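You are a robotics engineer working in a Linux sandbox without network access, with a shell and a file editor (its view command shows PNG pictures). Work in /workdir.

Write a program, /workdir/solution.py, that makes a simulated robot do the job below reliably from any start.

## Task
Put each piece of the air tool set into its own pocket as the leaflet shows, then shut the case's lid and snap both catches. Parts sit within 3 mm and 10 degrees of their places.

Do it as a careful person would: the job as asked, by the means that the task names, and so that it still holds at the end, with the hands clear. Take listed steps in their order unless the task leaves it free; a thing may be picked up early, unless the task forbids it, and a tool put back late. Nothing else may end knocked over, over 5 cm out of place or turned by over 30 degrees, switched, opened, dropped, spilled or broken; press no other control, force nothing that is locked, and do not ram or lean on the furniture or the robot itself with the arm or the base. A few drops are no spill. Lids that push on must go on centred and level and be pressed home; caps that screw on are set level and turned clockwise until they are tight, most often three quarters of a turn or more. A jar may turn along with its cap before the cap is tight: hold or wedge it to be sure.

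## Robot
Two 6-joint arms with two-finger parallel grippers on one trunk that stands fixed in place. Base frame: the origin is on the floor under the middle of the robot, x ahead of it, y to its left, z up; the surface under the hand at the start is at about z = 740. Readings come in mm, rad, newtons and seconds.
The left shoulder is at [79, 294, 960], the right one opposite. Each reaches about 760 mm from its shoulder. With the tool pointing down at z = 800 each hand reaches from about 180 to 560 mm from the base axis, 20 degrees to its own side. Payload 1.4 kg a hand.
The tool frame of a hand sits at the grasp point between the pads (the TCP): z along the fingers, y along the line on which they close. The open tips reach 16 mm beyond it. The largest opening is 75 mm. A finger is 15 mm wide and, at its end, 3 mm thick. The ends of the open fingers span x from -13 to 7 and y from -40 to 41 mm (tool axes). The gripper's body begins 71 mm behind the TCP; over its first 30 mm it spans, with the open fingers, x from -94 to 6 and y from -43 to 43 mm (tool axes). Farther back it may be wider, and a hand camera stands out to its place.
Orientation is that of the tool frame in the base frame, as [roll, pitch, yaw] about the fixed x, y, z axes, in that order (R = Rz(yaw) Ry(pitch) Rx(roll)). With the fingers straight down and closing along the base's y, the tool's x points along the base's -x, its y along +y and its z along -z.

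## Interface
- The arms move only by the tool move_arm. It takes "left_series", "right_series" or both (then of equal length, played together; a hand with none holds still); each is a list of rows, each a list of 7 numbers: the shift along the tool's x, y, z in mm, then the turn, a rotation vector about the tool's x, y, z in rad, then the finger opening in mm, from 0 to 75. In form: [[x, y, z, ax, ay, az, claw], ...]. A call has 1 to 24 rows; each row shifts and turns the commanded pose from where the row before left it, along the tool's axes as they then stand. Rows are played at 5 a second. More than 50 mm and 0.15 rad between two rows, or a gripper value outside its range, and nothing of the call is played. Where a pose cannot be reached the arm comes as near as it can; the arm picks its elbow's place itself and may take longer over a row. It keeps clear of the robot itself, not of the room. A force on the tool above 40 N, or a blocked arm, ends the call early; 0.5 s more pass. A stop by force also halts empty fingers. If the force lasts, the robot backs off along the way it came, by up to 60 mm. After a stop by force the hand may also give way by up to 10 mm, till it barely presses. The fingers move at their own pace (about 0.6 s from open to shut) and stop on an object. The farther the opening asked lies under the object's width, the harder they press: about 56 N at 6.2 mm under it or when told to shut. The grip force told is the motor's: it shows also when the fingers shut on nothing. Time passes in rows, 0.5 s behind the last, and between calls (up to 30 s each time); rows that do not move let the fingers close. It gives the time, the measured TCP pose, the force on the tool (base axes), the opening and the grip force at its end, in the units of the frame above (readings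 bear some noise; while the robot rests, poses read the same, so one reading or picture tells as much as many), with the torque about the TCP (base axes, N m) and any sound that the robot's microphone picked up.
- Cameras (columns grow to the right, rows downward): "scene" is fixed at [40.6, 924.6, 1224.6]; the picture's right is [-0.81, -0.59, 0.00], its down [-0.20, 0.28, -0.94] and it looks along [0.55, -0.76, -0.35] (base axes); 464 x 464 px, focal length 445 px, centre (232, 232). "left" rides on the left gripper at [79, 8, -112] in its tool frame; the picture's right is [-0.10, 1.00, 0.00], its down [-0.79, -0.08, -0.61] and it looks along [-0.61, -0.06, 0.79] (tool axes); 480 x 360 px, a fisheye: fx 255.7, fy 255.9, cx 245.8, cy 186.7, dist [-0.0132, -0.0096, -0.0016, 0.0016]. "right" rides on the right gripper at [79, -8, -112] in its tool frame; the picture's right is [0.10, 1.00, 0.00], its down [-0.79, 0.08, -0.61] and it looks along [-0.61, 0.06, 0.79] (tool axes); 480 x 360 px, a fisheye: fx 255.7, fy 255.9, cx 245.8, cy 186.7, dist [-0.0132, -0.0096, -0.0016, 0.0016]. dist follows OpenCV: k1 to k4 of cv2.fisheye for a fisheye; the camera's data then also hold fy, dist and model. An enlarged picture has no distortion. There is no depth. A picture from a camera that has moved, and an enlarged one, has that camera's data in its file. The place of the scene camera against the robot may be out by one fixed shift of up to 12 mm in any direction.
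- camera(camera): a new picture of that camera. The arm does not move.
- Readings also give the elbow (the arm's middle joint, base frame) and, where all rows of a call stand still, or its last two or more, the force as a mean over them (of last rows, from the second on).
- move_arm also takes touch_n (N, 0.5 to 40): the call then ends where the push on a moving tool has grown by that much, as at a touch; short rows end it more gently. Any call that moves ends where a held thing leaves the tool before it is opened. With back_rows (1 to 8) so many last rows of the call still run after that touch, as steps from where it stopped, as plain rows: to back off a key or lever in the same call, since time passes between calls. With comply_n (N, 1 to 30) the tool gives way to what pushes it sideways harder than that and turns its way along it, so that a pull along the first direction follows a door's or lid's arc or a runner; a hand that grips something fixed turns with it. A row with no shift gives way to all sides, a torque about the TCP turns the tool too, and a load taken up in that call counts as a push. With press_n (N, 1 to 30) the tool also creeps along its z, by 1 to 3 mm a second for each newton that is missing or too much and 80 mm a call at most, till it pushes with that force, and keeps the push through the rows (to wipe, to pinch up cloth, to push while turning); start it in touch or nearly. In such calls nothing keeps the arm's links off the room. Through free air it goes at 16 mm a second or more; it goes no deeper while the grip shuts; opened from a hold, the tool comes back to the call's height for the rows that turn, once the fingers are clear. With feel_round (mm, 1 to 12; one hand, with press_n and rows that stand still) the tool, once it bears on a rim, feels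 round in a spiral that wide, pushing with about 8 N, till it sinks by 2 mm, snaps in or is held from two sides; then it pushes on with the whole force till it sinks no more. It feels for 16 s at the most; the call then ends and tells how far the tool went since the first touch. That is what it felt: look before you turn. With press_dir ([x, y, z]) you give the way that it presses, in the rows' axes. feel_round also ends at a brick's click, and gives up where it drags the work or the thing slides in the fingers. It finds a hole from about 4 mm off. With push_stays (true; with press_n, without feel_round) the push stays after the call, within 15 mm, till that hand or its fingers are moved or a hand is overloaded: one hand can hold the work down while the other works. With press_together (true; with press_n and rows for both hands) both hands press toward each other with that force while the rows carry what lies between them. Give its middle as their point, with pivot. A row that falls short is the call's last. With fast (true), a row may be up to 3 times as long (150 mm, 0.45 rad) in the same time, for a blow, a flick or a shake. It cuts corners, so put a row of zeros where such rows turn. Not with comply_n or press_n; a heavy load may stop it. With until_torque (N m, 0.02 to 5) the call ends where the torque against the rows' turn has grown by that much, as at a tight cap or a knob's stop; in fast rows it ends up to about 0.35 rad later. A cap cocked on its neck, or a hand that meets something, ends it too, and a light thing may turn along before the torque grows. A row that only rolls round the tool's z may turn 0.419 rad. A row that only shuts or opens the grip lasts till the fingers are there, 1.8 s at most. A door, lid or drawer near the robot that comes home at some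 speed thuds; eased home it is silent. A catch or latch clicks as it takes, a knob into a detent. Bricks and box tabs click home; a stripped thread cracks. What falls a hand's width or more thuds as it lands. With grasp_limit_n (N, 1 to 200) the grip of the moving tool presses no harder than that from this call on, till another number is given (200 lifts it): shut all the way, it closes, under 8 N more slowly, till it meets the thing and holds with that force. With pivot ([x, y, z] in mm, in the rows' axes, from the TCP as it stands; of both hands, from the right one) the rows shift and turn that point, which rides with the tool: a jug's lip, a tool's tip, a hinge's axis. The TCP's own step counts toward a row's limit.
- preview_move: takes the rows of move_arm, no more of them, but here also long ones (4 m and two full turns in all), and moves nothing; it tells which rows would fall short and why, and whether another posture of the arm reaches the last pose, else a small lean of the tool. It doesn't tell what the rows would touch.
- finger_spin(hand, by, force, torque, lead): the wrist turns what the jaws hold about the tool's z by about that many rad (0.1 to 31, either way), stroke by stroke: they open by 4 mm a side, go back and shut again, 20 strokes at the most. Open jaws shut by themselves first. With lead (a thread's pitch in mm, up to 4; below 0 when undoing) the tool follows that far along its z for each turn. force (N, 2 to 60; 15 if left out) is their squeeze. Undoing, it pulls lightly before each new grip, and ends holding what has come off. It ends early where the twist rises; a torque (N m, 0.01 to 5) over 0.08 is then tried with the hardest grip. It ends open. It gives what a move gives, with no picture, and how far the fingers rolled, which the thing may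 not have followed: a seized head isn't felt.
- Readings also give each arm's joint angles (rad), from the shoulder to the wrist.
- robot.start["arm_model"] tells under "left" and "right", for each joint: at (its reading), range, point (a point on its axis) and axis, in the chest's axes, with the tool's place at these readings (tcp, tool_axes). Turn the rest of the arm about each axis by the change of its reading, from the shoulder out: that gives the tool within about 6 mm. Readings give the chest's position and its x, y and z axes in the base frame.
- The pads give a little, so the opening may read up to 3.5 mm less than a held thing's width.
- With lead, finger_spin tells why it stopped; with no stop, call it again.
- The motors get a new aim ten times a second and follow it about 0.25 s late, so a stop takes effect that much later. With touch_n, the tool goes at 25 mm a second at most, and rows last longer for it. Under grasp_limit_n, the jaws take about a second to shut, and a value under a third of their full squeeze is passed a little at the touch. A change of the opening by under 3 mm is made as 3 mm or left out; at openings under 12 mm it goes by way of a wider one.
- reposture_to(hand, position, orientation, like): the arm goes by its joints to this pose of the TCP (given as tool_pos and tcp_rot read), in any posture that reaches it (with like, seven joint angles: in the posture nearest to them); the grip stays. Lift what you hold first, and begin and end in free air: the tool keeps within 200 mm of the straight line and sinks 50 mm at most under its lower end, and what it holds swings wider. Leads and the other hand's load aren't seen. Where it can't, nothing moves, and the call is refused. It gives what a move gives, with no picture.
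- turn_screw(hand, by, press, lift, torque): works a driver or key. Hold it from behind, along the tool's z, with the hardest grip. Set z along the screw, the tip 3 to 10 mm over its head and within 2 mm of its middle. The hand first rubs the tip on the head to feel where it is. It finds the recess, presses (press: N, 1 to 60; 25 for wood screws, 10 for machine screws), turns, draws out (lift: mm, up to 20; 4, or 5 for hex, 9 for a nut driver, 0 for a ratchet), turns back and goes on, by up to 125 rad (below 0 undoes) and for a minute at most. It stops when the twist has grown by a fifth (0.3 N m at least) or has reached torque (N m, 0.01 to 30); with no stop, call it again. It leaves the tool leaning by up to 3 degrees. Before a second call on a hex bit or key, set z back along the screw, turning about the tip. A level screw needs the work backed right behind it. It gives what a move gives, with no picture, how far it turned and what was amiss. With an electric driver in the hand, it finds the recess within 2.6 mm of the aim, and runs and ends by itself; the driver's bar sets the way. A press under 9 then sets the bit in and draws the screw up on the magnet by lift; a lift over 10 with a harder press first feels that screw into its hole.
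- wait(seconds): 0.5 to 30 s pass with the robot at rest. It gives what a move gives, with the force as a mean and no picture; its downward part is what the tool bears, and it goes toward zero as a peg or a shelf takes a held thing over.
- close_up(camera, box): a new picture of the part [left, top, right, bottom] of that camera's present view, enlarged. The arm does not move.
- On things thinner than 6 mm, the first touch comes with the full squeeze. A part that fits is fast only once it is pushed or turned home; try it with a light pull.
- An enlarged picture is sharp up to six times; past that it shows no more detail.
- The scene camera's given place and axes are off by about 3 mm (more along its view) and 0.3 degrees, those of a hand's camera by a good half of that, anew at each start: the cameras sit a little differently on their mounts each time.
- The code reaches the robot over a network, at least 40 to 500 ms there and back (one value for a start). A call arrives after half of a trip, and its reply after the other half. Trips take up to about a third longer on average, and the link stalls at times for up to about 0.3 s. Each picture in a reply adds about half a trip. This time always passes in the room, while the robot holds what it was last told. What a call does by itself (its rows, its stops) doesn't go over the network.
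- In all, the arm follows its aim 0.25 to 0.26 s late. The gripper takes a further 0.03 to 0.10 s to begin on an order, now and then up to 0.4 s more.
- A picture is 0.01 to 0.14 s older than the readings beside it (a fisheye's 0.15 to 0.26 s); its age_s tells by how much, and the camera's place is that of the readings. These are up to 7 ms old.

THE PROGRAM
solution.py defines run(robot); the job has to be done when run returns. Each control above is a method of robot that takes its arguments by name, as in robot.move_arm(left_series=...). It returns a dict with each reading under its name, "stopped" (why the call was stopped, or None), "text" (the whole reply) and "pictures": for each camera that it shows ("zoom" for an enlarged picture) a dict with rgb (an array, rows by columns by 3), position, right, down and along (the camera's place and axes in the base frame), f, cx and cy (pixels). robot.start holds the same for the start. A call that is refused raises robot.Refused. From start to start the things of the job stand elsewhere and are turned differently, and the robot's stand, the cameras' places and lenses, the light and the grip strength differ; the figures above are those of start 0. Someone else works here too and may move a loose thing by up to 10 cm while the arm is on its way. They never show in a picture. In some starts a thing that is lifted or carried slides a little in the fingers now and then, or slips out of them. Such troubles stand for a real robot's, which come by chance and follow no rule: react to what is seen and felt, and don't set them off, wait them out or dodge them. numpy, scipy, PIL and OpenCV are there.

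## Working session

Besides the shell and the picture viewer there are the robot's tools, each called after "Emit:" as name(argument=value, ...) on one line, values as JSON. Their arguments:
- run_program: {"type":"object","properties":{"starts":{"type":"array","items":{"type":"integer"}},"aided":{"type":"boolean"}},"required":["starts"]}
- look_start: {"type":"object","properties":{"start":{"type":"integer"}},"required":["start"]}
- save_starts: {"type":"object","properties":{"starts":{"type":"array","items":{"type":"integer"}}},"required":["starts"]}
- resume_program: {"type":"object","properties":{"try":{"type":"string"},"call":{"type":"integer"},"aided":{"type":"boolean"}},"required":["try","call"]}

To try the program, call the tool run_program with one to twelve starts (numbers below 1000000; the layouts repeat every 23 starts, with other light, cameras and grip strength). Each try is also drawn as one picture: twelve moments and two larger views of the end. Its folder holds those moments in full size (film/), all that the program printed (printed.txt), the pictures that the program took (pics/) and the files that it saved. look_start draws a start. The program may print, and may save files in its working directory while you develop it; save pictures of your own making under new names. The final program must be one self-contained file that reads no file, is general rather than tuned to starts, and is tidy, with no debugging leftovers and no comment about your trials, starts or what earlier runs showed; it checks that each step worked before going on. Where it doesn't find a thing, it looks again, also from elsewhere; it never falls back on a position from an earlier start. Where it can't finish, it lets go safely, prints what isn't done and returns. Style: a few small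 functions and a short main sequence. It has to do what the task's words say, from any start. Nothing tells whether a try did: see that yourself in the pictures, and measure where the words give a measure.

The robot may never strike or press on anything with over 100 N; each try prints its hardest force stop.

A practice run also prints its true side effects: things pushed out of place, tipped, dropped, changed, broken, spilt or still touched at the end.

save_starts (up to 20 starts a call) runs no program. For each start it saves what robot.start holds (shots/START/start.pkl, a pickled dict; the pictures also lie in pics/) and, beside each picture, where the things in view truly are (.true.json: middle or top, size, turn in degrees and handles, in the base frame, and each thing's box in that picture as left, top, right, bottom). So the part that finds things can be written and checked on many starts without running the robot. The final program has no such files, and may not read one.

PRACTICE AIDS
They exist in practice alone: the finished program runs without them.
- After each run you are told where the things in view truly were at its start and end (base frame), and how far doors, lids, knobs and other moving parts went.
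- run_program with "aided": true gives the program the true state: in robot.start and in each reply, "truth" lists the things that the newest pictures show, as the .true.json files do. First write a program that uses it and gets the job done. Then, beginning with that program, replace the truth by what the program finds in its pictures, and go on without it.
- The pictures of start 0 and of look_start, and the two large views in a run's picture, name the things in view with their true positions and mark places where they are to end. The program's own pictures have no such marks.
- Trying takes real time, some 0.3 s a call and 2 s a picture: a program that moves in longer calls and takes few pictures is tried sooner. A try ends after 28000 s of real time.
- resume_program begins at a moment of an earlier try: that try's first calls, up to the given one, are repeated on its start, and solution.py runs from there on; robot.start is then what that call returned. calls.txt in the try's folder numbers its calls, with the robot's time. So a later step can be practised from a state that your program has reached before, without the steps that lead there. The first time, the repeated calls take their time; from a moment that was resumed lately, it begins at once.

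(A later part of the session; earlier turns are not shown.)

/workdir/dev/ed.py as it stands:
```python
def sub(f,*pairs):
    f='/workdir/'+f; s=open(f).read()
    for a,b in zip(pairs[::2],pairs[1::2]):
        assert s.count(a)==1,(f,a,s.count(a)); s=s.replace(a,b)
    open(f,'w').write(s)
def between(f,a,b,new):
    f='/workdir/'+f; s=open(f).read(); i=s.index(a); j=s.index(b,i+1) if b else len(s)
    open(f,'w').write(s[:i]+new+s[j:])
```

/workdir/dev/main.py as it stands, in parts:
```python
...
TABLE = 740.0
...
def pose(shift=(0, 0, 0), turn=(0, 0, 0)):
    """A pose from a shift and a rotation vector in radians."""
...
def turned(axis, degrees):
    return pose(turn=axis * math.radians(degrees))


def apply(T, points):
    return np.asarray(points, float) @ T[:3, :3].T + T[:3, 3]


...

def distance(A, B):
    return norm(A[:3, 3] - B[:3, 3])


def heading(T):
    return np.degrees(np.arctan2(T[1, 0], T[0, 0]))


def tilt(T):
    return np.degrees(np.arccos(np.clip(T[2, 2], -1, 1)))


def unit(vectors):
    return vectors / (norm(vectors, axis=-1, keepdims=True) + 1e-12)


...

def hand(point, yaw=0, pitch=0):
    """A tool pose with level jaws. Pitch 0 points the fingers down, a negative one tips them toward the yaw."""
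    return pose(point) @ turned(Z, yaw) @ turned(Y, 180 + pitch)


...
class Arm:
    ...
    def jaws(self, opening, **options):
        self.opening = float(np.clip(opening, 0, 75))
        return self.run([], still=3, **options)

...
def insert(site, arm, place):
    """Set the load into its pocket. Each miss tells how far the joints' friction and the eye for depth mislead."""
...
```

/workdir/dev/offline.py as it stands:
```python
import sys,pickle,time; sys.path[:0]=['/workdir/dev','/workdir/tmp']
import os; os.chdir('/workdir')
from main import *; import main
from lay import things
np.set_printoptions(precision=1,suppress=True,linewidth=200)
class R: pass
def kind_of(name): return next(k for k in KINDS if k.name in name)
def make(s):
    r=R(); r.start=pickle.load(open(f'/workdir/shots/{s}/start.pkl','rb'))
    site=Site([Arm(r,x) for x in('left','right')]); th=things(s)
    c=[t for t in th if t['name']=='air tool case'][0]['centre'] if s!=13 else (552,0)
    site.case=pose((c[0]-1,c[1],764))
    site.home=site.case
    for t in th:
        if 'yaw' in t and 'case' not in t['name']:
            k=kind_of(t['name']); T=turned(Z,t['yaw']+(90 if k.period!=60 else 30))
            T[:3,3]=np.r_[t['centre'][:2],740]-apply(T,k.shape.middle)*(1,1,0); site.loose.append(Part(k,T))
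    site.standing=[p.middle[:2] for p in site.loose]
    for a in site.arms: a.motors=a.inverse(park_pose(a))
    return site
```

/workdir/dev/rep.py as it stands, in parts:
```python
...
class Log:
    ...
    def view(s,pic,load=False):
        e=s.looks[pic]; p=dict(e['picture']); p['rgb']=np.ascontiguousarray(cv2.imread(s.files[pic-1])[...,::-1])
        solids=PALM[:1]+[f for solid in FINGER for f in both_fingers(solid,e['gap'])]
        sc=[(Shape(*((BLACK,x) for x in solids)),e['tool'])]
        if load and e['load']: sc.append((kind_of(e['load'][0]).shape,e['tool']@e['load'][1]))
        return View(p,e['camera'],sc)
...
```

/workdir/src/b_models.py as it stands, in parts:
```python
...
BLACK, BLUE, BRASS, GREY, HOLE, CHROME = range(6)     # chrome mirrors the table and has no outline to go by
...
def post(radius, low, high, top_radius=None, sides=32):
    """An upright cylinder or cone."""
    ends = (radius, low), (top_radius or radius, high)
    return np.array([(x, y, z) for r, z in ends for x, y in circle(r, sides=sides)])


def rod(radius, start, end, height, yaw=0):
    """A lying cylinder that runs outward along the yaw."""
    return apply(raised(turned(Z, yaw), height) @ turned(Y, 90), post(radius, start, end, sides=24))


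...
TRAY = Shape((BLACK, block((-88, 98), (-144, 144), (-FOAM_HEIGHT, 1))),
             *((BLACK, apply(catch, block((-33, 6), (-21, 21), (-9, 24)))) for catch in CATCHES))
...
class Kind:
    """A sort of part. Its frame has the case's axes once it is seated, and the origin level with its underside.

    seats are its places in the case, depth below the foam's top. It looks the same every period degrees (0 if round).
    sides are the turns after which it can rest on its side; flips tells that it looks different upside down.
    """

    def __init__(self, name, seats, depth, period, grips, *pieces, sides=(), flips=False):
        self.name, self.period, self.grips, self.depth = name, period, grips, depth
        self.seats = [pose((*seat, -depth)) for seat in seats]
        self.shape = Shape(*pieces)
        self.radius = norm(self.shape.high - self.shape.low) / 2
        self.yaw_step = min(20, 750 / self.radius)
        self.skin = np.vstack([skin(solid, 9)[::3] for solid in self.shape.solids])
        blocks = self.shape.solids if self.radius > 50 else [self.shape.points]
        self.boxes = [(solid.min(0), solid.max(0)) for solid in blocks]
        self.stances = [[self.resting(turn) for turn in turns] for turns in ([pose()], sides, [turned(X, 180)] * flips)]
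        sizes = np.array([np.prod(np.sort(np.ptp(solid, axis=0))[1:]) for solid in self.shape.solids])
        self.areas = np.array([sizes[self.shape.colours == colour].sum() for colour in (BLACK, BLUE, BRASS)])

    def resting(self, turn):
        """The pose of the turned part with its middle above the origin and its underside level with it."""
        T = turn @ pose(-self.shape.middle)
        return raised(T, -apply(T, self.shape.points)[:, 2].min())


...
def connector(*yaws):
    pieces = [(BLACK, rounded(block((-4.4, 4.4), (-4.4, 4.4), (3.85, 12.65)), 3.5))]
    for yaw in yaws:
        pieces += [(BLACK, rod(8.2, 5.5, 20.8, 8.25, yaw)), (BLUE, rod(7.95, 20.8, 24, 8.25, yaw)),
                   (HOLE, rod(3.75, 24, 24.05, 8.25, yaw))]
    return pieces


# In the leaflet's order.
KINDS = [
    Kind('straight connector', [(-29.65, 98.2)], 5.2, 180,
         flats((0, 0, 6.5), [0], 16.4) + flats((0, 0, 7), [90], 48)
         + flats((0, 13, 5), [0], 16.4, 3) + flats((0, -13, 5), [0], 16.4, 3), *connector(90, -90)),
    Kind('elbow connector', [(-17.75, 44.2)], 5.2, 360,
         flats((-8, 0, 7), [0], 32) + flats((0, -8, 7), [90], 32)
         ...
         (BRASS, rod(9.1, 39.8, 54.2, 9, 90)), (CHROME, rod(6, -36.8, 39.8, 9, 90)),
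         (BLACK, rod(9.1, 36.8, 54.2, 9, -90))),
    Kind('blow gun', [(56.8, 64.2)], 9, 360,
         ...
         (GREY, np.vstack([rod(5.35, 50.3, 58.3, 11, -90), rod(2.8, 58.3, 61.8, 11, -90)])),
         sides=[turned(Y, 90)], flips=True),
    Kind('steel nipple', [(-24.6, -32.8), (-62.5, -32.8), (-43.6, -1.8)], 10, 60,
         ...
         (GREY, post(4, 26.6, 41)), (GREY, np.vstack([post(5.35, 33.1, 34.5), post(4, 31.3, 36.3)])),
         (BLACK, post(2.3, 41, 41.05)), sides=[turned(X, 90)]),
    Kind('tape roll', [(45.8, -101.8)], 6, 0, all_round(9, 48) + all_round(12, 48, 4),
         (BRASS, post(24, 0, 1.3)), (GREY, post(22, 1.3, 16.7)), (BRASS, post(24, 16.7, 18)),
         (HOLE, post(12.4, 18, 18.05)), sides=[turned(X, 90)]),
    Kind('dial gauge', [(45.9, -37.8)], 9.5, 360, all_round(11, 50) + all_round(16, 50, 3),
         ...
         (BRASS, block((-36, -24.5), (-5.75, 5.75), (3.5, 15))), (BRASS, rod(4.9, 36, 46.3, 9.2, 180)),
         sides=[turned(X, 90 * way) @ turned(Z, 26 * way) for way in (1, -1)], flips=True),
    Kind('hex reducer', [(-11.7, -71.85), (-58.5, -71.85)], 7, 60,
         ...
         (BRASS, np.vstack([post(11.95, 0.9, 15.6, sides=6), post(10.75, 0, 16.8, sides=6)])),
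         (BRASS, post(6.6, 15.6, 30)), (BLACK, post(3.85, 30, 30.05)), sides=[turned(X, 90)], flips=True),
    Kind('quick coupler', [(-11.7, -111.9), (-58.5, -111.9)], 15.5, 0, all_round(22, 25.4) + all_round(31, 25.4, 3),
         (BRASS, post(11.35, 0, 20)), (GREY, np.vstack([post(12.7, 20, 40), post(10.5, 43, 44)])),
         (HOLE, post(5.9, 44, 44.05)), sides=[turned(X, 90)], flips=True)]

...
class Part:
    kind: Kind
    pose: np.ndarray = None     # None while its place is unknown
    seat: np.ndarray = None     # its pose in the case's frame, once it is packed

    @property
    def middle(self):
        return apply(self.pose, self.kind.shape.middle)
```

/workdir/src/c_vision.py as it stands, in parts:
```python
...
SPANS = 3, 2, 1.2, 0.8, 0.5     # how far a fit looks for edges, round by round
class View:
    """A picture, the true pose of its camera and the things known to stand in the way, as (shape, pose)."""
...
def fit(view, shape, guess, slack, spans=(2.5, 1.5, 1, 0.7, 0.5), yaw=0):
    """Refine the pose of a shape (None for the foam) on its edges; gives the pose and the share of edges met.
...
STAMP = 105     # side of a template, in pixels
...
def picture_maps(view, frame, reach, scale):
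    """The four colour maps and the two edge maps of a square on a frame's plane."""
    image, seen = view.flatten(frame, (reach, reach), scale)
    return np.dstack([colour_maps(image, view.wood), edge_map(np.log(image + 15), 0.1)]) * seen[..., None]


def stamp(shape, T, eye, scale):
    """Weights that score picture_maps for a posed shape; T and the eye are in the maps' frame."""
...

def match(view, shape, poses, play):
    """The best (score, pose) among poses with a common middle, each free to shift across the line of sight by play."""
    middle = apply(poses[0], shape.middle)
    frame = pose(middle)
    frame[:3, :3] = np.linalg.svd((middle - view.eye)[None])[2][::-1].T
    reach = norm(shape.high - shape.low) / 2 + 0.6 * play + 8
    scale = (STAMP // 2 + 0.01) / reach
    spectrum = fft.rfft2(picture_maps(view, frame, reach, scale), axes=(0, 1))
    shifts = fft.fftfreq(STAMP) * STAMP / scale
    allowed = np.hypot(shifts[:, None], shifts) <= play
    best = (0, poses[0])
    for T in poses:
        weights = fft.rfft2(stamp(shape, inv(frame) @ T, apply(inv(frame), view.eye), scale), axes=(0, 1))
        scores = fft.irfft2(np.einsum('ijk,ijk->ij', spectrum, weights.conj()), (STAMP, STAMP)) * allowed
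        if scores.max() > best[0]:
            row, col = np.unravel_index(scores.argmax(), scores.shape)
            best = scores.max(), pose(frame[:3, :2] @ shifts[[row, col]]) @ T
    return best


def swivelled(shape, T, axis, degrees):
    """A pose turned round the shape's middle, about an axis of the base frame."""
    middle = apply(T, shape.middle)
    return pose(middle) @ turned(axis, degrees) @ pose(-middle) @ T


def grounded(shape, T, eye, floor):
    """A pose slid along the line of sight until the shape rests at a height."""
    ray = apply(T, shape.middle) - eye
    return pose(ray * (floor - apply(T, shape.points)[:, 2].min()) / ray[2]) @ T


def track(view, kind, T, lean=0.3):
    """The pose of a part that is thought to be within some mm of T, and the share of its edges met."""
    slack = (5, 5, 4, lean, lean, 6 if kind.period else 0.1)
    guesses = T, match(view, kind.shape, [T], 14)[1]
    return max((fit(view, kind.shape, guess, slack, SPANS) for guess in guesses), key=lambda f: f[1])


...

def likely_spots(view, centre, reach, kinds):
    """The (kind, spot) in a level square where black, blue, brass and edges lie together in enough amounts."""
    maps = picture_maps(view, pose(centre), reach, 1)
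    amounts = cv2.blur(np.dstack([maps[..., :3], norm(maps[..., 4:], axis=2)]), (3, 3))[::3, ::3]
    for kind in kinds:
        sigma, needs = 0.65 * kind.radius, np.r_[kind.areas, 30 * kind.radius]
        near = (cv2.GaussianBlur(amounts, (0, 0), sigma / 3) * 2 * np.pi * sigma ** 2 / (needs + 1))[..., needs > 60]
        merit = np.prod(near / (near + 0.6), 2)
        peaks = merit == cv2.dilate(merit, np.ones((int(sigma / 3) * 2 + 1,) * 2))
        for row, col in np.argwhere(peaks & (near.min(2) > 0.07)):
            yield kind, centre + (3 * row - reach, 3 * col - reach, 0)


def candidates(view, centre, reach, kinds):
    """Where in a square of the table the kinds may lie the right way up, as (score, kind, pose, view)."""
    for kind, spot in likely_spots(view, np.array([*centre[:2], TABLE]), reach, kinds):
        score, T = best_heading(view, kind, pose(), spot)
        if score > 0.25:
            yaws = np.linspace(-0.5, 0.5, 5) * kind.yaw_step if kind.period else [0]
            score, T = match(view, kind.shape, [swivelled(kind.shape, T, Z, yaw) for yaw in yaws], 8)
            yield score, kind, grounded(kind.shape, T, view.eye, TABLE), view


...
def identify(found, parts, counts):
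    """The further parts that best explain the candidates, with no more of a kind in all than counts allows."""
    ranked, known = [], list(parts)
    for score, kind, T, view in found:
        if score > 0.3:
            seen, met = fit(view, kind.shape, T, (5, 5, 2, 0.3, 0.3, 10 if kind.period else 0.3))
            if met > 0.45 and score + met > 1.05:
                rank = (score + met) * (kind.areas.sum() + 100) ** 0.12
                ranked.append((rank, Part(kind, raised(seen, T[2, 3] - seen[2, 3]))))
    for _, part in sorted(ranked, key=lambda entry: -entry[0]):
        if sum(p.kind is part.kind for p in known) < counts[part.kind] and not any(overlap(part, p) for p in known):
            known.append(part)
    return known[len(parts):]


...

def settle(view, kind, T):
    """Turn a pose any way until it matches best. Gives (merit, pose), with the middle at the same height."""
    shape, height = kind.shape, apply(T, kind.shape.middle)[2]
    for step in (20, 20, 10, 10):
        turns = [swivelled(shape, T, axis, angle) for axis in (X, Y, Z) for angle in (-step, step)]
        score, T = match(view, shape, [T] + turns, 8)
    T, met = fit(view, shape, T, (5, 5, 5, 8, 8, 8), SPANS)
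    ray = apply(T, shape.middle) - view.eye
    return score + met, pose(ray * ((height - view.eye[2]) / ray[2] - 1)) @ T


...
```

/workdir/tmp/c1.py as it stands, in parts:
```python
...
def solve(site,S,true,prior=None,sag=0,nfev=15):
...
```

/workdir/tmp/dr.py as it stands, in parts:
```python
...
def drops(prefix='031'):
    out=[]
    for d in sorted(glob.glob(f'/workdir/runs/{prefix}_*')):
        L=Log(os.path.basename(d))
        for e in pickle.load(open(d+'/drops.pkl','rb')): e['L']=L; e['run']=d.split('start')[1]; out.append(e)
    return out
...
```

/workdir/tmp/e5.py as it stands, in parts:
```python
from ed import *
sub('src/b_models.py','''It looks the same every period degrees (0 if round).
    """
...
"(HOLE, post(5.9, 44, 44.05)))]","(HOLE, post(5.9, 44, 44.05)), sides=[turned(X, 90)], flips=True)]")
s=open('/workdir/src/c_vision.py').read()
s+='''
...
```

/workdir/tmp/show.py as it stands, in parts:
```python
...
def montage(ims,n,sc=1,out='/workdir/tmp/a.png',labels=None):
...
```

```bash
cd /workdir; cat dev/rep.py; cat tmp/dr.py; cat tmp/f1.py; cat dev/fake.py; cat n
```

```text
"""replay helpers: L=Log('018'); v=L.view(pic)"""
import sys,glob,pickle,os; sys.path[:0]=['/workdir/dev','/workdir/tmp']
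from main import *; import main
from show import montage
np.set_printoptions(precision=1,suppress=True,linewidth=200)
def kind_of(name): return next(k for k in KINDS if name in k.name or k.name in name)
def tw(T): t=twist(T); return np.r_[t[:3],np.degrees(t[3:])]
class Log:
    def __init__(s,run):
        s.dir=sorted(glob.glob(f'/workdir/runs/{run}*'),key=len)[0]; s.log=pickle.load(open(s.dir+'/log.pkl','rb'))
        s.files=sorted((f for f in glob.glob(s.dir+'/pics/*.png') if not os.path.basename(f).startswith('000')),key=lambda f:int(os.path.basename(f).split('_')[0]))
        n=int(open(s.dir+'/notes.txt').read().split()[-1]); s.files=s.files[len(s.files)-n:]
        s.looks={e['pic']:e for e in s.log if e['kind']=='look'}
    def view(s,pic,load=False):
        e=s.looks[pic]; p=dict(e['picture']); p['rgb']=np.ascontiguousarray(cv2.imread(s.files[pic-1])[...,::-1])
        solids=PALM[:1]+[f for solid in FINGER for f in both_fingers(solid,e['gap'])]
        sc=[(Shape(*((BLACK,x) for x in solids)),e['tool'])]
        if load and e['load']: sc.append((kind_of(e['load'][0]).shape,e['tool']@e['load'][1]))
        return View(p,e['camera'],sc)
    def fits(s,pic): return [e for e in s.log if e['kind']=='fit' and e['pic']==pic]
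def draw(v,items,scale=2):
    im=cv2.resize(v.picture['rgb'],None,fx=scale,fy=scale,interpolation=cv2.INTER_CUBIC)
    for shape,T,*c in items:
        pts=FOAM_EDGES[0] if shape is None else shape if isinstance(shape,np.ndarray) else shape.edges(apply(inv(T),v.eye))[0]
        for u in (v.project(apply(T,pts))+.5)*scale: 
            if abs(u).max()<5000: cv2.circle(im,tuple(int(x) for x in u),1,c[0] if c else (0,255,0),-1)
    return im
from rep import *
def drops(prefix='031'):
    out=[]
    for d in sorted(glob.glob(f'/workdir/runs/{prefix}_*')):
        L=Log(os.path.basename(d))
        for e in pickle.load(open(d+'/drops.pkl','rb')): e['L']=L; e['run']=d.split('start')[1]; out.append(e)
    return out
if __name__=='__main__':
    D=drops()
    for k in KINDS:
        print(k.name,' | '.join(f"{i}:h{e['at'][2]-740:.0f} m{norm((e['P']-e['at'])[:2]):.0f} t{e['truth']['tilt']}"+(f" z{e['truth']['foot_top_z'][0]-740:.0f}" if e['truth']['foot_top_z'][0]>741 else '') for i,e in enumerate(D) if e['kind']==k.name))
    ims=[cv2.resize(e['L'].view(e['pics'][1][0]).picture['rgb'],(230,230)) for e in D if e['truth']['foot_top_z'][0]>741 or e['truth']['tilt']>20 and 'n' not in e['kind'][-7:]][:18]
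    montage(ims,6)
from dr import *
import time
D=drops()
def prep(e,j):
    pic,aim,rad=e['pics'][j]; v=e['L'].view(pic)
    v.screens+=[(kind_of(n).shape,T) for n,T in e['known']]
    return v,aim,rad
def raymiss(v,T,k,P): return norm(np.cross(unit(apply(T,k.shape.middle)-v.eye),P-v.eye))
if __name__=='__main__':
  for i in map(int,sys.argv[1:]):
    e=D[i]; k=kind_of(e['kind']); o=[]; t=time.time()
    for j in range(4):
        v,aim,rad=prep(e,j)
        spots=[s for _,s in likely_spots(v,np.r_[aim[:2],755],rad if j==0 else 30,[k])]
        F=fallen_poses(v,k,spots,e['case'])
        good=[f for f in F if raymiss(v,f[1],k,e['P'])<20]; bad=[f[0] for f in F if raymiss(v,f[1],k,e['P'])>=20]
        o.append((f"{good[0][0]:.2f} t{tilt(good[0][1]):.0f}" if good else '-')+(f'/{max(bad):.2f}' if bad else '')+(f' n{len(spots)}' if j==0 else ''))
    print(i,k.name[:5],'t',e['truth']['tilt'],'C' if e['truth']['foot_top_z'][0]>741 else '',' | '.join(o),f'{time.time()-t:.0f}s',flush=True)
"""offline: run the planning logic with a perfect robot"""
from offline import *
OUT=[]
def run_(self,commands,still=0,**o):
    if commands: self.motors=self.command=commands[-1]; self.play=np.zeros(6)
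    self.clicked=True; self.gap=max(self.opening,getattr(self,'w',0)) if self.opening==0 else self.opening
Arm.run=run_
main.see_load=lambda arm,b=0,fresh=0: setattr(arm.load,'pose',arm.tool@arm.grip)
main.look_again=lambda site,arm,part: True; main.track=lambda v,k,T,*a:(T,1)
def sp(site,arm): main.see_load(arm); return site.case
class V:
    eye=np.zeros(3)
main.look_at_table=lambda *a: V(); main.fit=lambda v,s,T,*a,**k:(T,1); Arm.look=lambda *a,**k:V(); main.sight_case=lambda site,v: site.case
def follow(self,path,pace=35,**o):
    assert self.room(path[-1])>-0.02,(self.side,path[-1])
    self.run([self.motors_for(path[-1])])
    for _ in range(3): self.motors=self.motors+path[-1]-self.q
Arm.follow=follow
_pick=main.pick
def pick(site,part,g): g.arm.w=g.width; OUT.append(f'{part.kind.name[:3]}:{g.arm.side[0]}{round(tilt(part.pose@g.hold))-180}'); return _pick(site,part,g)
main.pick=pick
_sd=main.set_down
main.is_seated=lambda *a: True; main.relocate_case=lambda *a: None
_tl=main.take_lid
def tl(site,arm): arm.w=50; OUT.append('LID'+arm.side[0]); _tl(site,arm)
main.take_lid=tl
_sw=main.swing_lid
def sw(site,a,*b): OUT.append(f'({a:.0f})'); _sw(site,a,*b)
main.swing_lid=sw
def sd(site,g,place): OUT[-1]+=f'>({place[0,3]:.0f},{place[1,3]:.0f})'; return _sd(site,g,place)
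main.set_down=sd
_dc=main.draw_case
def dc(site,way): OUT.append(f'DRAW{way}'); _dc(site,way)
main.draw_case=dc
_route=main.route; RT=[]
def route(site,arm,goal,margin):
    t=time.time(); r=_route(site,arm,goal,margin); t=time.time()-t
    if r: RT.append((t,sum(stride(a,b) for a,b in zip([arm.q]+r,r)),stride(arm.q,goal)))
    else: OUT.append(f'[no{margin} {t:.0f}s]')
    return r
main.route=route
if __name__=='__main__':
  for s in map(int,sys.argv[1:]):
    site=make(s); OUT.clear(); t=time.time()
    for kind in KINDS:
        for _ in range(8):
            if not site.counts()[kind]: break
            try: main.advance(site,kind)
            except Trouble as e: OUT.append(f'!!{e}'); break
        if any(a.load for a in site.arms): break
    try:
        main.shut_lid(site); [main.snap(site,a,c) for a,c in zip(site.arms,CATCHES)]
    except Trouble as e: OUT.append(f'!!{e}')
    print(s,round(time.time()-t),'route',np.sum(RT,0).round(),*OUT,flush=True); RT.clear()
#!/bin/sh
# n RUN [from] [to] : notes without routine lines
awk -F'[][]' -v a=${2:-0} -v b=${3:-99999} '$2+0>=a && $2+0<=b && /^\[/' $(ls -d /workdir/runs/$1* | head -1)/notes.txt | grep -v -e checkpoint ${X:+-e "$X"} | sed 's/  */ /g' | cut -c1-${W:-150}
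```

View /workdir/start0/pics/000_scene.png

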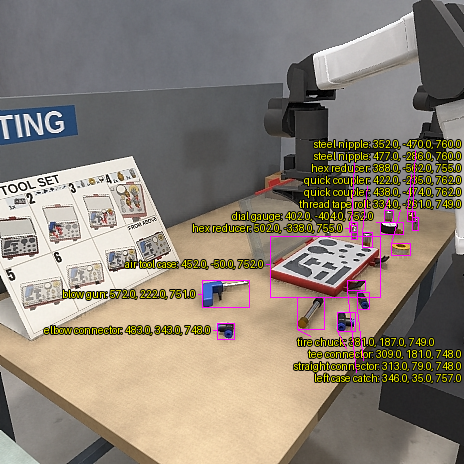

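```bash
cd /workdir; for r in runs/029_* runs/030_* runs/031_*; do grep -h "SEATED" $r/notes.txt; done | sed 's/  */ /g' | awk '{ns=($2=="NOT"); i=ns?6:5; k=$i" "$(i+1); m=$(i+3); a[k]=a[k]" "(ns?"!":"") m} END{for(k in a) print k":"a[k]}'; cat dev/offline.py; cat dev/mc.py; cat dev/ed.py; cat tmp/show.py
```

```text
quick coupler: 0.75 0.78 0.78 0.68 0.79 0.66 0.84 0.80 0.91 0.87 0.76 0.72
straight connector: 0.98 0.82 0.78 0.97 0.96 1.00 0.97 0.89 0.82 0.97 0.98 0.97
tee connector: 0.91 0.77 0.97 0.91 0.91 0.97 0.87 !0.92 0.96 0.94 0.95
dial gauge: 0.91 0.80 0.74 0.85
tape roll: 0.97 1.00 0.99 0.95 0.97 0.92 1.00 0.98 0.95 0.96
blow gun: !0.86 0.72 0.91 0.76 0.75 0.83 0.71 0.89 0.72
tire chuck: 0.93 0.85 0.75 0.86 0.78 0.81 0.87 0.83 !0.48
elbow connector: 0.96 0.95 !0.91 0.90 0.95 0.95 0.95 0.96 0.88 0.94 0.88 0.95 0.96 0.89 0.95
hex reducer: 1.00 0.98 0.95 0.99 0.93 0.94 1.00 0.98 0.93 0.99 0.92 1.00
steel nipple: 0.78 0.79 0.70 0.74 0.79 0.69 0.71 0.80 0.88 0.67 0.76 0.79 0.78 0.71 0.70 0.81 0.67 0.72 0.83 0.63 0.81 0.90 0.74 0.89 0.75 0.85 0.77 0.76 0.89
import sys,pickle,time; sys.path[:0]=['/workdir/dev','/workdir/tmp']
import os; os.chdir('/workdir')
from main import *; import main
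from lay import things
np.set_printoptions(precision=1,suppress=True,linewidth=200)
class R: pass
def kind_of(name): return next(k for k in KINDS if k.name in name)
def make(s):
    r=R(); r.start=pickle.load(open(f'/workdir/shots/{s}/start.pkl','rb'))
    site=Site([Arm(r,x) for x in('left','right')]); th=things(s)
    c=[t for t in th if t['name']=='air tool case'][0]['centre'] if s!=13 else (552,0)
    site.case=pose((c[0]-1,c[1],764))
    site.home=site.case
    for t in th:
        if 'yaw' in t and 'case' not in t['name']:
            k=kind_of(t['name']); T=turned(Z,t['yaw']+(90 if k.period!=60 else 30))
            T[:3,3]=np.r_[t['centre'][:2],740]-apply(T,k.shape.middle)*(1,1,0); site.loose.append(Part(k,T))
    site.standing=[p.middle[:2] for p in site.loose]
    for a in site.arms: a.motors=a.inverse(park_pose(a))
    return site
"""Monte-Carlo over the hard parts: mc.py SAMPLES NOISE layouts..."""
from fake import *
E=pickle.load(open('tmp/errs.pkl','rb'))
if not os.environ.get('ROUTE'): main.route=lambda site,arm,goal,margin:[goal]
def sample(s,i,noise):
    rng=np.random.default_rng(100*s+i); site=make(s); k=rng.integers(len(E)//2)
    for j,a in enumerate(site.arms): a.errors=E[2*k+j].copy(); a.motors=a.inverse(park_pose(a))
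    site.case=site.case@pose((4,0,0))
    for p in site.loose: p.pose=pose((3+rng.normal(0,noise),rng.normal(0,noise/2),0))@p.pose; p.true=p.pose
    return site
def hard(site,p):
    c=apply(inv(site.case),p.middle)
    return c[0]>100 and abs(c[1])<260 or min(norm((p.middle-a.base)[:2]) for a in site.arms)>600
def la(site,arm,part):
    part.pose=getattr(part,'true',part.pose); return True
main.look_again=la
if __name__=='__main__':
  N,noise=int(sys.argv[1]),float(sys.argv[2])
  for s in map(int,sys.argv[3:]):
    res=[]
    for i in range(N):
        site=sample(s,i,noise); OUT.clear(); t=time.time(); H=[p for p in site.loose if hard(site,p)]
        if not H: break
        for kind in KINDS:
            for p in [p for p in site.loose if p.kind is kind and p not in H and not any(h.kind is kind for h in H)]:
                site.loose.remove(p); p.seat=kind.seats[len(kind.seats)-site.counts()[kind]]; p.pose=site.case@p.seat; site.packed.append(p)
            try: main.pack(site,kind)
            except Trouble as e: OUT.append(f'!!{e}'); break
        r=' '.join(OUT); res.append(('F:'+r.split('!!')[1][-28:]) if '!!' in r else ''.join(o[0]+o[4:] if o[:4]=='DRAW' else 'L' if o[:3]=='LID' else '' for o in OUT) or 'ok')
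        if os.environ.get('V'): print(s,i,round(time.time()-t),r)
    if res: print(s,res,flush=True)
def sub(f,*pairs):
    f='/workdir/'+f; s=open(f).read()
    for a,b in zip(pairs[::2],pairs[1::2]):
        assert s.count(a)==1,(f,a,s.count(a)); s=s.replace(a,b)
    open(f,'w').write(s)
def between(f,a,b,new):
    f='/workdir/'+f; s=open(f).read(); i=s.index(a); j=s.index(b,i+1) if b else len(s)
    open(f,'w').write(s[:i]+new+s[j:])
import sys,pickle,numpy as np,cv2
def montage(ims,n,sc=1,out='/workdir/tmp/a.png',labels=None):
    H=max(i.shape[0] for i in ims); W=max(i.shape[1] for i in ims); rows=(len(ims)+n-1)//n
    M=np.zeros((rows*H,n*W,3),np.uint8)
    for k,i in enumerate(ims):
        i=np.ascontiguousarray(i[...,::-1])
        if labels is not None: cv2.putText(i,str(labels[k]),(3,int(14/min(sc,1))),0,0.5/min(sc,1),(0,255,255),1 if sc>.7 else 2)
        M[k//n*H:k//n*H+i.shape[0],k%n*W:k%n*W+i.shape[1]]=i
    if sc!=1: M=cv2.resize(M,None,fx=sc,fy=sc,interpolation=cv2.INTER_AREA if sc<1 else cv2.INTER_CUBIC)
    cv2.imwrite(out,M); print(M.shape)
if __name__=='__main__':
    d=pickle.load(open(f'runs/{sys.argv[1]}/log.pkl','rb'))
    E=[(i,e) for i,e in enumerate(d['log']) if e['kind']=='pic' and any(t in e['tag'] for t in sys.argv[4:])]
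    montage([e['p']['rgb'] for i,e in E],int(sys.argv[2]),float(sys.argv[3]),labels=[f"{i} {e['tag']}" for i,e in E])
```

```bash
cd /workdir; ./py tmp/dr.py; cat tmp/f1.txt tmp/f2.txt | cut -c1-110; grep -h "slipped\|leaves\|left the" runs/0[23]*/notes.txt | cut -c1-200 | head -12
```

```text
straight connector 0:h83 m44 t93 | 10:h82 m44 t86 | 19:h92 m15 t64 z18 | 26:h75 m11 t0 z24 | 41:h51 m24 t0
elbow connector 35:h172 m19 t0 z24
tee connector 1:h147 m77 t180 | 11:h155 m5 t0 z24 | 20:h65 m6 t0 z19 | 27:h73 m14 t0 | 42:h62 m31 t0
tire chuck 12:h81 m4 t71 | 36:h80 m6 t6
blow gun 13:h86 m25 t0 | 21:h60 m36 t0 | 28:h86 m61 t23
steel nipple 2:h94 m19 t90 | 3:h95 m59 t90 | 14:h96 m40 t90 | 15:h78 m40 t90 | 22:h85 m17 t92 z18 | 23:h114 m18 t81 z15 | 29:h69 m43 t90 | 30:h117 m26 t33 z5 | 37:h60 m5 t0 | 43:h100 m44 t90 | 44:h113 m56 t90
tape roll 4:h144 m69 t0 | 16:h110 m47 t180 | 31:h115 m8 t0
dial gauge 5:h109 m1 t0 z24 | 24:h88 m3 t0 z14 | 32:h76 m10 t0 | 38:h211 m113 t180 | 45:h81 m9 t0
hex reducer 6:h148 m84 t90 | 7:h95 m27 t0 | 17:h112 m6 t0 | 25:h65 m8 t0 | 39:h108 m1 t0 | 40:h102 m87 t90 | 46:h55 m9 t0
quick coupler 8:h85 m41 t90 | 9:h100 m42 t90 | 18:h116 m50 t90 | 33:h115 m75 t180 | 34:h76 m38 t90 | 47:h117 m41 t90
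(690, 1380, 3)
5 27 route [    6. 26450. 20993.] str:l0 elb:l0>(356,242) elb:l0 tee:l-15 tir:l-15 blo:l-37>(492,279) blo:l-15
6 11 route [    6. 24074. 17549.] str:l0 elb:l-15 tee:l-15 tir:l-15 blo:l-15 ste:l0 ste:r0 ste:r-15 tap:r0 dia
9 12 route [    6. 26091. 20936.] str:l-28 elb:l-15 tee:l-15 tir:l0 blo:l-15>(489,279) blo:l-15 ste:r-15 ste:r
11 28 route [    7. 30109. 24945.] str:l-15 elb:l0 tee:l-28>(514,466) tee:l0 tir:l0 blo:l-15>(499,437) blo:l-1
12 19 route [    9. 32900. 26621.] LIDr (15) str:l-50>(307,250) elb:l-37>(521,137) (108) str:l0 elb:l0 tee:l-1
14 34 route [    8. 28096. 22443.] str:l0 elb:l-15 tee:l0 tir:l0 blo:l-28>(543,382) blo:l-15 ste:r-15 ste:r0 s
5 86 route [   11. 26023. 20218.] str:l0 elb:l0>(332,262) elb:l0 tee:l-15 tir:l-15 blo:l-37>(491,304) blo:l-15
22 113 route [   11. 27859. 21322.] str:l-28 elb:l0 tee:l-44 tir:l0 blo:l-50>(504,428) blo:l-15 ste:r-28 ste:r
19 66 route [   12. 24478. 19714.] str:l-15 elb:l-28 tee:l-28 tir:l0 blo:l-37 ste:r-28 ste:r-44 ste:r-28 tap:r
[395]    reply: stopped in row 9 (right hand): the held thing left the tool; the commanded pose is now the measured one ['stopped in row 9 (right hand): the held thing left the tool; the commanded pos
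[395] >> Setback: the dial gauge slipped out of the jaws.
[170]    reply: stopped in row 7 (left hand): the held thing left the tool; the commanded pose is now the measured one ['stopped in row 7 (left hand): the held thing left the tool; the commanded pose 
[170] >> Setback: the blow gun slipped out of the jaws.
[194]    reply: stopped in row 6 (left hand): the held thing left the tool; the commanded pose is now the measured one ['stopped in row 6 (left hand): the held thing left the tool; the commanded pose 
[194] >> Setback: the blow gun slipped out of the jaws.
[275]    reply: stopped in row 10 (left hand): the held thing left the tool; the commanded pose is now the measured one ['heard: thud', 'stopped in row 10 (left hand): the held thing left the tool; th
[275] >> Setback: an arm was stopped: stopped in row 10 (left hand): the held thing left the tool; the commanded pose is now the measured one.
[391]    reply: stopped in row 8 (right hand): the held thing left the tool; the commanded pose is now the measured one ['stopped in row 8 (right hand): the held thing left the tool; the commanded pos
[391] >> Setback: the dial gauge slipped out of the jaws.
[140]    reply: stopped in row 6 (left hand): the held thing left the tool; the commanded pose is now the measured one ['stopped in row 6 (left hand): the held thing left the tool; the commanded pose 
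[140] !! the tire chuck slipped out of the jaws
```

```bash
cd /workdir; grep "NOT SEATED" runs/029_*/notes.txt runs/030_*/notes.txt runs/031_*/notes.txt | sed 's/  */ /g' | cut -c1-220; for r in runs/029_* runs/030_* runs/031_*; do grep -h " SEATED" $r/notes.txt; done | grep -v NOT | sed 's/.*met [0-9.]* \[//; s/\].*//' | awk '{d=sqrt($1*$1+$2*$2); printf "%.1f ", d}' | tr ' ' '\n' | sort -n | uniq -c | tr '\n' ';'
```

```text
runs/029_start1/notes.txt:[215] NOT SEATED pic 89 blow gun met 0.86 [-0.4 2.2 1.3] mid [30.6 63.2 2. ] TRUE [33. 64. 2.] yaw 0 tilt 0 case [501.0, 50.
runs/029_start19/notes.txt:[102] NOT SEATED pic 51 elbow connector met 0.91 [ 2.2 -1.1 -0.6] mid [-25.7 36.3 3.1] TRUE [-21. 35. 3.] yaw 0 tilt 0 case [552.0, 
runs/030_start16/notes.txt:[182] NOT SEATED pic 71 tee connector met 0.92 [ 2.2 -1.1 0. ] mid [18.1 41.2 3.1] TRUE [23. 39. 3.] yaw 0 tilt 0 case [402.0, -51
runs/031_start6/notes.txt:[165] NOT SEATED pic 74 tire chuck met 0.48 [ 0.8 -0.5 -0.1] mid [-61.6 72.7 3. ] TRUE [-60. 73. 4.] yaw 0 tilt 9 case [402.0, 
      4 0.1;      3 0.2;      8 0.3;      4 0.4;      7 0.5;     11 0.6;      9 0.7;     12 0.8;      8 0.9;      8 1.0;     10 1.1;      2 1.2;      7 1.3;      6 1.4;      6 1.5;      3 1.6;      5 1.7;      1 1.9;      1 2.0;      4 2.1;
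```

```bash
cd /workdir; cat > tmp/g1.py <<'E'
from dr import *
D=drops()
ims=[cv2.resize(D[i]['L'].view(D[i]['pics'][j][0]).picture['rgb'],(330,330)) for i in (12,36,0,41) for j in (1,2,3)]
montage(ims,6,0.8)
E
./py tmp/g1.py
```

```text
(528, 1584, 3)
```

View /workdir/tmp/a.png

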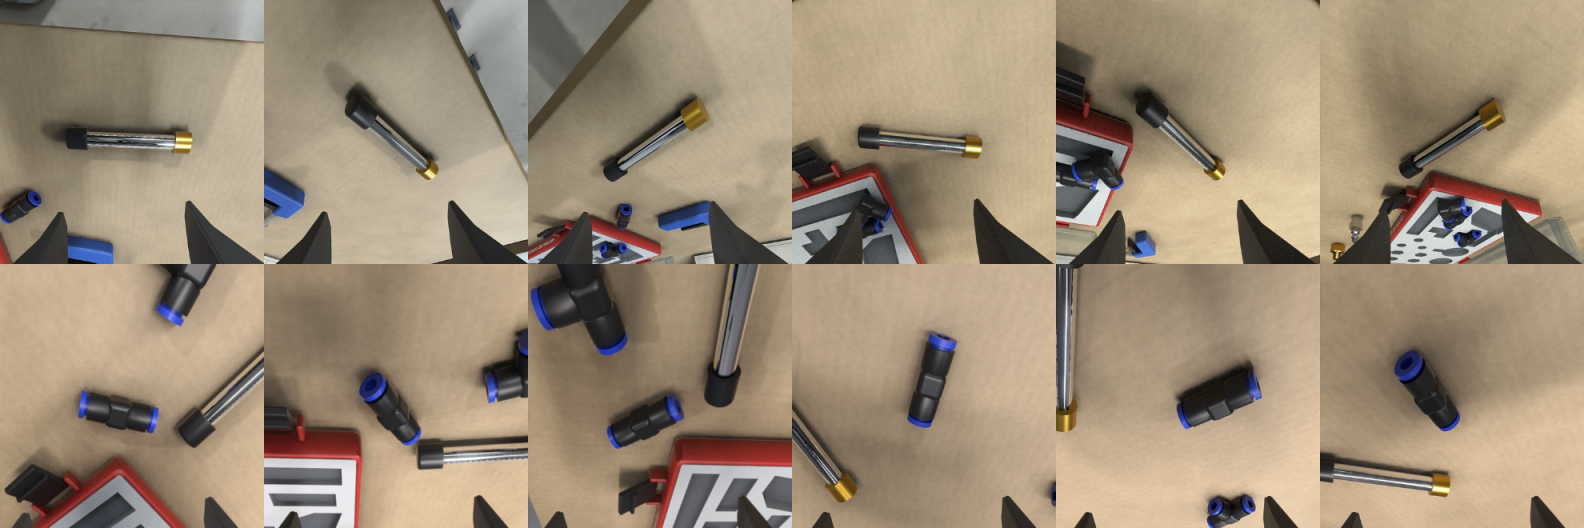

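```bash
cd /workdir; cp -r src tmp/src_before_recovery; cat > tmp/e7.py <<'E'
import sys; sys.path.insert(0,'/workdir/dev')
from ed import *
sub('src/a_base.py','''def hand(point, yaw=0, pitch=0):
    """A tool pose with level jaws. Pitch 0 points the fingers down, a negative one tips them toward the yaw."""
    return pose(point) @ turned(Z, yaw) @ turned(Y, 180 + pitch)
''','''def hand(point, yaw=0, pitch=0, roll=0):
    """A tool pose. Pitch 0 points the fingers down, a negative one tips them toward the yaw; roll tips the jaws."""
    return pose(point) @ turned(Z, yaw) @ turned(X, roll) @ turned(Y, 180 + pitch)
''','''def distance(A, B):
    return norm(A[:3, 3] - B[:3, 3])
''','''def distance(A, B):
    return norm(A[:3, 3] - B[:3, 3])


def merit_of(entry):
    return entry[0]
''')
sub('src/b_models.py','''    sides are the turns after which it can rest on its side; flips tells that it looks different upside down.
    """

    def __init__(self, name, seats, depth, period, grips, *pieces, sides=(), flips=False):
        self.name, self.period, self.grips, self.depth = name, period, grips, depth
''','''    falls are the turns after which it can rest and looks different; rolls tells that it is round about its y axis.
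    """

    def __init__(self, name, seats, depth, period, grips, *pieces, falls=(), rolls=False):
        self.name, self.period, self.grips, self.depth, self.rolls = name, period, grips, depth, rolls
''',"        self.stances = [[self.resting(turn) for turn in turns] for turns in ([pose()], sides, [turned(X, 180)] * flips)]\n","        self.stances = [pose(), *falls]\n",
"*connector(90, -90)),\n    Kind('elbow","*connector(90, -90), rolls=True),\n    Kind('elbow",
"(BLACK, rod(9.1, 36.8, 54.2, 9, -90))),","(BLACK, rod(9.1, 36.8, 54.2, 9, -90)), rolls=True),",
"sides=[turned(Y, 90)], flips=True),","falls=[turned(Y, 90), UPSIDE_DOWN]),",
"(BLACK, post(2.3, 41, 41.05)), sides=[turned(X, 90)]),","(BLACK, post(2.3, 41, 41.05)), falls=[ON_SIDE]),",
"(HOLE, post(12.4, 18, 18.05)), sides=[turned(X, 90)]),","(HOLE, post(12.4, 18, 18.05)), falls=[ON_SIDE]),",
"sides=[turned(X, 90 * way) @ turned(Z, 26 * way) for way in (1, -1)], flips=True),","falls=[ON_SIDE @ turned(Z, 26), ON_SIDE @ turned(Z, 154), UPSIDE_DOWN]),",
"(BLACK, post(3.85, 30, 30.05)), sides=[turned(X, 90)], flips=True),","(BLACK, post(3.85, 30, 30.05)), falls=[ON_SIDE, UPSIDE_DOWN]),",
"(HOLE, post(5.9, 44, 44.05)), sides=[turned(X, 90)], flips=True)]","(HOLE, post(5.9, 44, 44.05)), falls=[ON_SIDE, UPSIDE_DOWN])]",
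"# In the leaflet's order.\n","ON_SIDE, UPSIDE_DOWN = turned(X, 90), turned(X, 180)\n\n# In the leaflet's order.\n",
"    pose: np.ndarray = None     # None while its place is unknown\n","    pose: np.ndarray\n",
'''        return apply(self.pose, self.kind.shape.middle)
''','''        return apply(self.pose, self.kind.shape.middle)

    @property
    def lean(self):
        """0 the right way up, 90 on its side and 180 upside down."""
        return 90 * round(tilt(self.pose) / 90)

    @property
    def stands(self):
        """Whether it is the right way up on the table."""
        return tilt(self.pose) < 3 and abs(self.pose[2, 3] - TABLE) < 2
''')
between('src/c_vision.py','def match(view','def swivelled','''def matches(view, shape, poses, play):
    """(score, pose) for each of the poses, which share their middle and may shift across the line of sight by play."""
    middle = apply(poses[0], shape.middle)
    frame = pose(middle)
    frame[:3, :3] = np.linalg.svd((middle - view.eye)[None])[2][::-1].T
    reach = norm(shape.high - shape.low) / 2 + 0.6 * play + 8
    scale = (STAMP // 2 + 0.01) / reach
    spectrum = fft.rfft2(picture_maps(view, frame, reach, scale), axes=(0, 1))
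    shifts = fft.fftfreq(STAMP) * STAMP / scale
    allowed = np.hypot(shifts[:, None], shifts) <= play
    for T in poses:
        weights = fft.rfft2(stamp(shape, inv(frame) @ T, apply(inv(frame), view.eye), scale), axes=(0, 1))
        scores = fft.irfft2(np.einsum('ijk,ijk->ij', spectrum, weights.conj()), (STAMP, STAMP))
        row, col = np.unravel_index(np.where(allowed, scores, -1).argmax(), scores.shape)
        yield scores[row, col], pose(frame[:3, :2] @ shifts[[row, col]]) @ T


def match(view, shape, poses, play):
    return max(matches(view, shape, poses, play), key=merit_of)


''')
between('src/c_vision.py','def track(view','def likely_spots','''def track(view, part):
    """The pose of a part that is thought to lie within some mm of where it did, and the share of its edges met."""
    shape, lean = part.kind.shape, 0.3 if part.stands else 4
    slack = (5, 5, 4, lean, lean, 6 if part.kind.period else 0.1)
    guesses = part.pose, match(view, shape, [part.pose], 14)[1]
    return max((fit(view, shape, guess, slack, SPANS) for guess in guesses), key=lambda entry: entry[1])


def best_heading(view, kind, stance, spot, floor):
    """The best (score, pose) of a kind that rests in a stance on a floor and shows near a spot."""
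    T = grounded(kind.shape, pose(spot - apply(stance, kind.shape.middle)) @ stance, view.eye, floor)
    yaws = np.arange(0, 360 if 1 < tilt(stance) < 179 else kind.period or 1, kind.yaw_step)
    score, T = match(view, kind.shape, [swivelled(kind.shape, T, Z, yaw) for yaw in yaws], 0.5 * kind.radius + 6)
    return score, grounded(kind.shape, T, view.eye, floor)


''')
sub('src/c_vision.py',"best_heading(view, kind, pose(), spot)","best_heading(view, kind, pose(), spot, TABLE)",
"sorted(ranked, key=lambda entry: -entry[0])","sorted(ranked, key=merit_of, reverse=True)")
between('src/c_vision.py','def settle(view',None,'''def agreed(views, shape, poses, play):
    """The best (score, pose) in all views together, moved to where their lines of sight to it meet."""
    found = max(zip(*(matches(view, shape, poses, play) for view in views)), key=lambda row: sum(map(merit_of, row)))
    middles = [apply(T, shape.middle) for _, T in found]
    rays = [unit(middle - view.eye) for view, middle in zip(views, middles)]
    trusts = [1.001 * np.eye(3) - np.outer(ray, ray) for ray in rays]
    meeting = np.linalg.solve(sum(trusts), sum(trust @ middle for trust, middle in zip(trusts, middles)))
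    return np.mean([score for score, _ in found]), pose(meeting - middles[0]) @ found[0][1]


def settle(views, kind, T):
    """Turn and shift a pose any way until it suits the views best. Gives (merit, pose)."""
    shape, mets = kind.shape, []
    score, T = agreed(views, shape, [T], 22)
    for step in (20, 20, 10, 10):
        turns = [swivelled(shape, T, axis, angle) for axis in (X, Y, Z) for angle in (-step, step)]
        score, T = agreed(views, shape, [T] + turns, 8)
    for view in views:
        seen, met = fit(view, shape, T, (3, 3, 3, 5, 5, 5), SPANS)
        T, mets = pose(apply(T, shape.middle) - apply(seen, shape.middle)) @ seen, mets + [met]
    roll = np.degrees(np.arctan2(T[2, 0], T[2, 2])) if kind.rolls else 0
    return score + np.mean(mets), swivelled(shape, T, T[:3, 1], -roll)


def fallen_poses(views, kind, spots):
    """How a part may lie in any posture near the spots, each a (point, floor), as (merit, pose), the best first."""
    found = []
    for view, (spot, floor) in itertools.product(views, spots):
        leanings = [turned(X, angle) for angle in (30, 60, 120) if floor > TABLE and kind.period <= 60]
        found += [best_heading(view, kind, stance, spot, floor) for stance in kind.stances + leanings]
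    found = sorted(found, key=merit_of, reverse=True)[:10]
    return sorted((settle(views, kind, T) for score, T in found if score > 0.2), key=merit_of, reverse=True)


def shows_seated(view, part, case):
    """The share of a packed part's edges that show where they belong."""
    view = View(view.picture, view.camera, view.screens + [(TRAY, case)])
    slack = (1, 1, 0.005, 0.01, 0.01, 1 if part.kind.period else 0.01)
    seen, met = fit(view, part.kind.shape, part.pose, slack, (2, 1.2, 0.8, 0.5))
    return met if distance(seen, part.pose) < 3 else 0.0
''')
E
./py tmp/e7.py; ./py -c "
import sys; sys.path.insert(0,'dev')
from main import *
T=turned(Z,33)@turned(X,7)@turned(Y,25); r=np.degrees(np.arctan2(T[2,0],T[2,2])); print(r,tilt(pose(turn=T[:3,1]*np.radians(r))@T),tilt(pose(turn=-T[:3,1]*np.radians(r))@T))
print((turned(X,-90)@turned(Z,-26))[2,:3],(turned(X,90)@turned(Z,26))[2,:3],(turned(X,90)@turned(Z,154))[2,:3])"
```

```text
-25.0 7.000000000000024 50.357424531384716
[ 4.38371147e-01 -8.98794046e-01  6.12323400e-17] [4.38371147e-01 8.98794046e-01 6.12323400e-17] [ 4.38371147e-01 -8.98794046e-01  6.12323400e-17]
```

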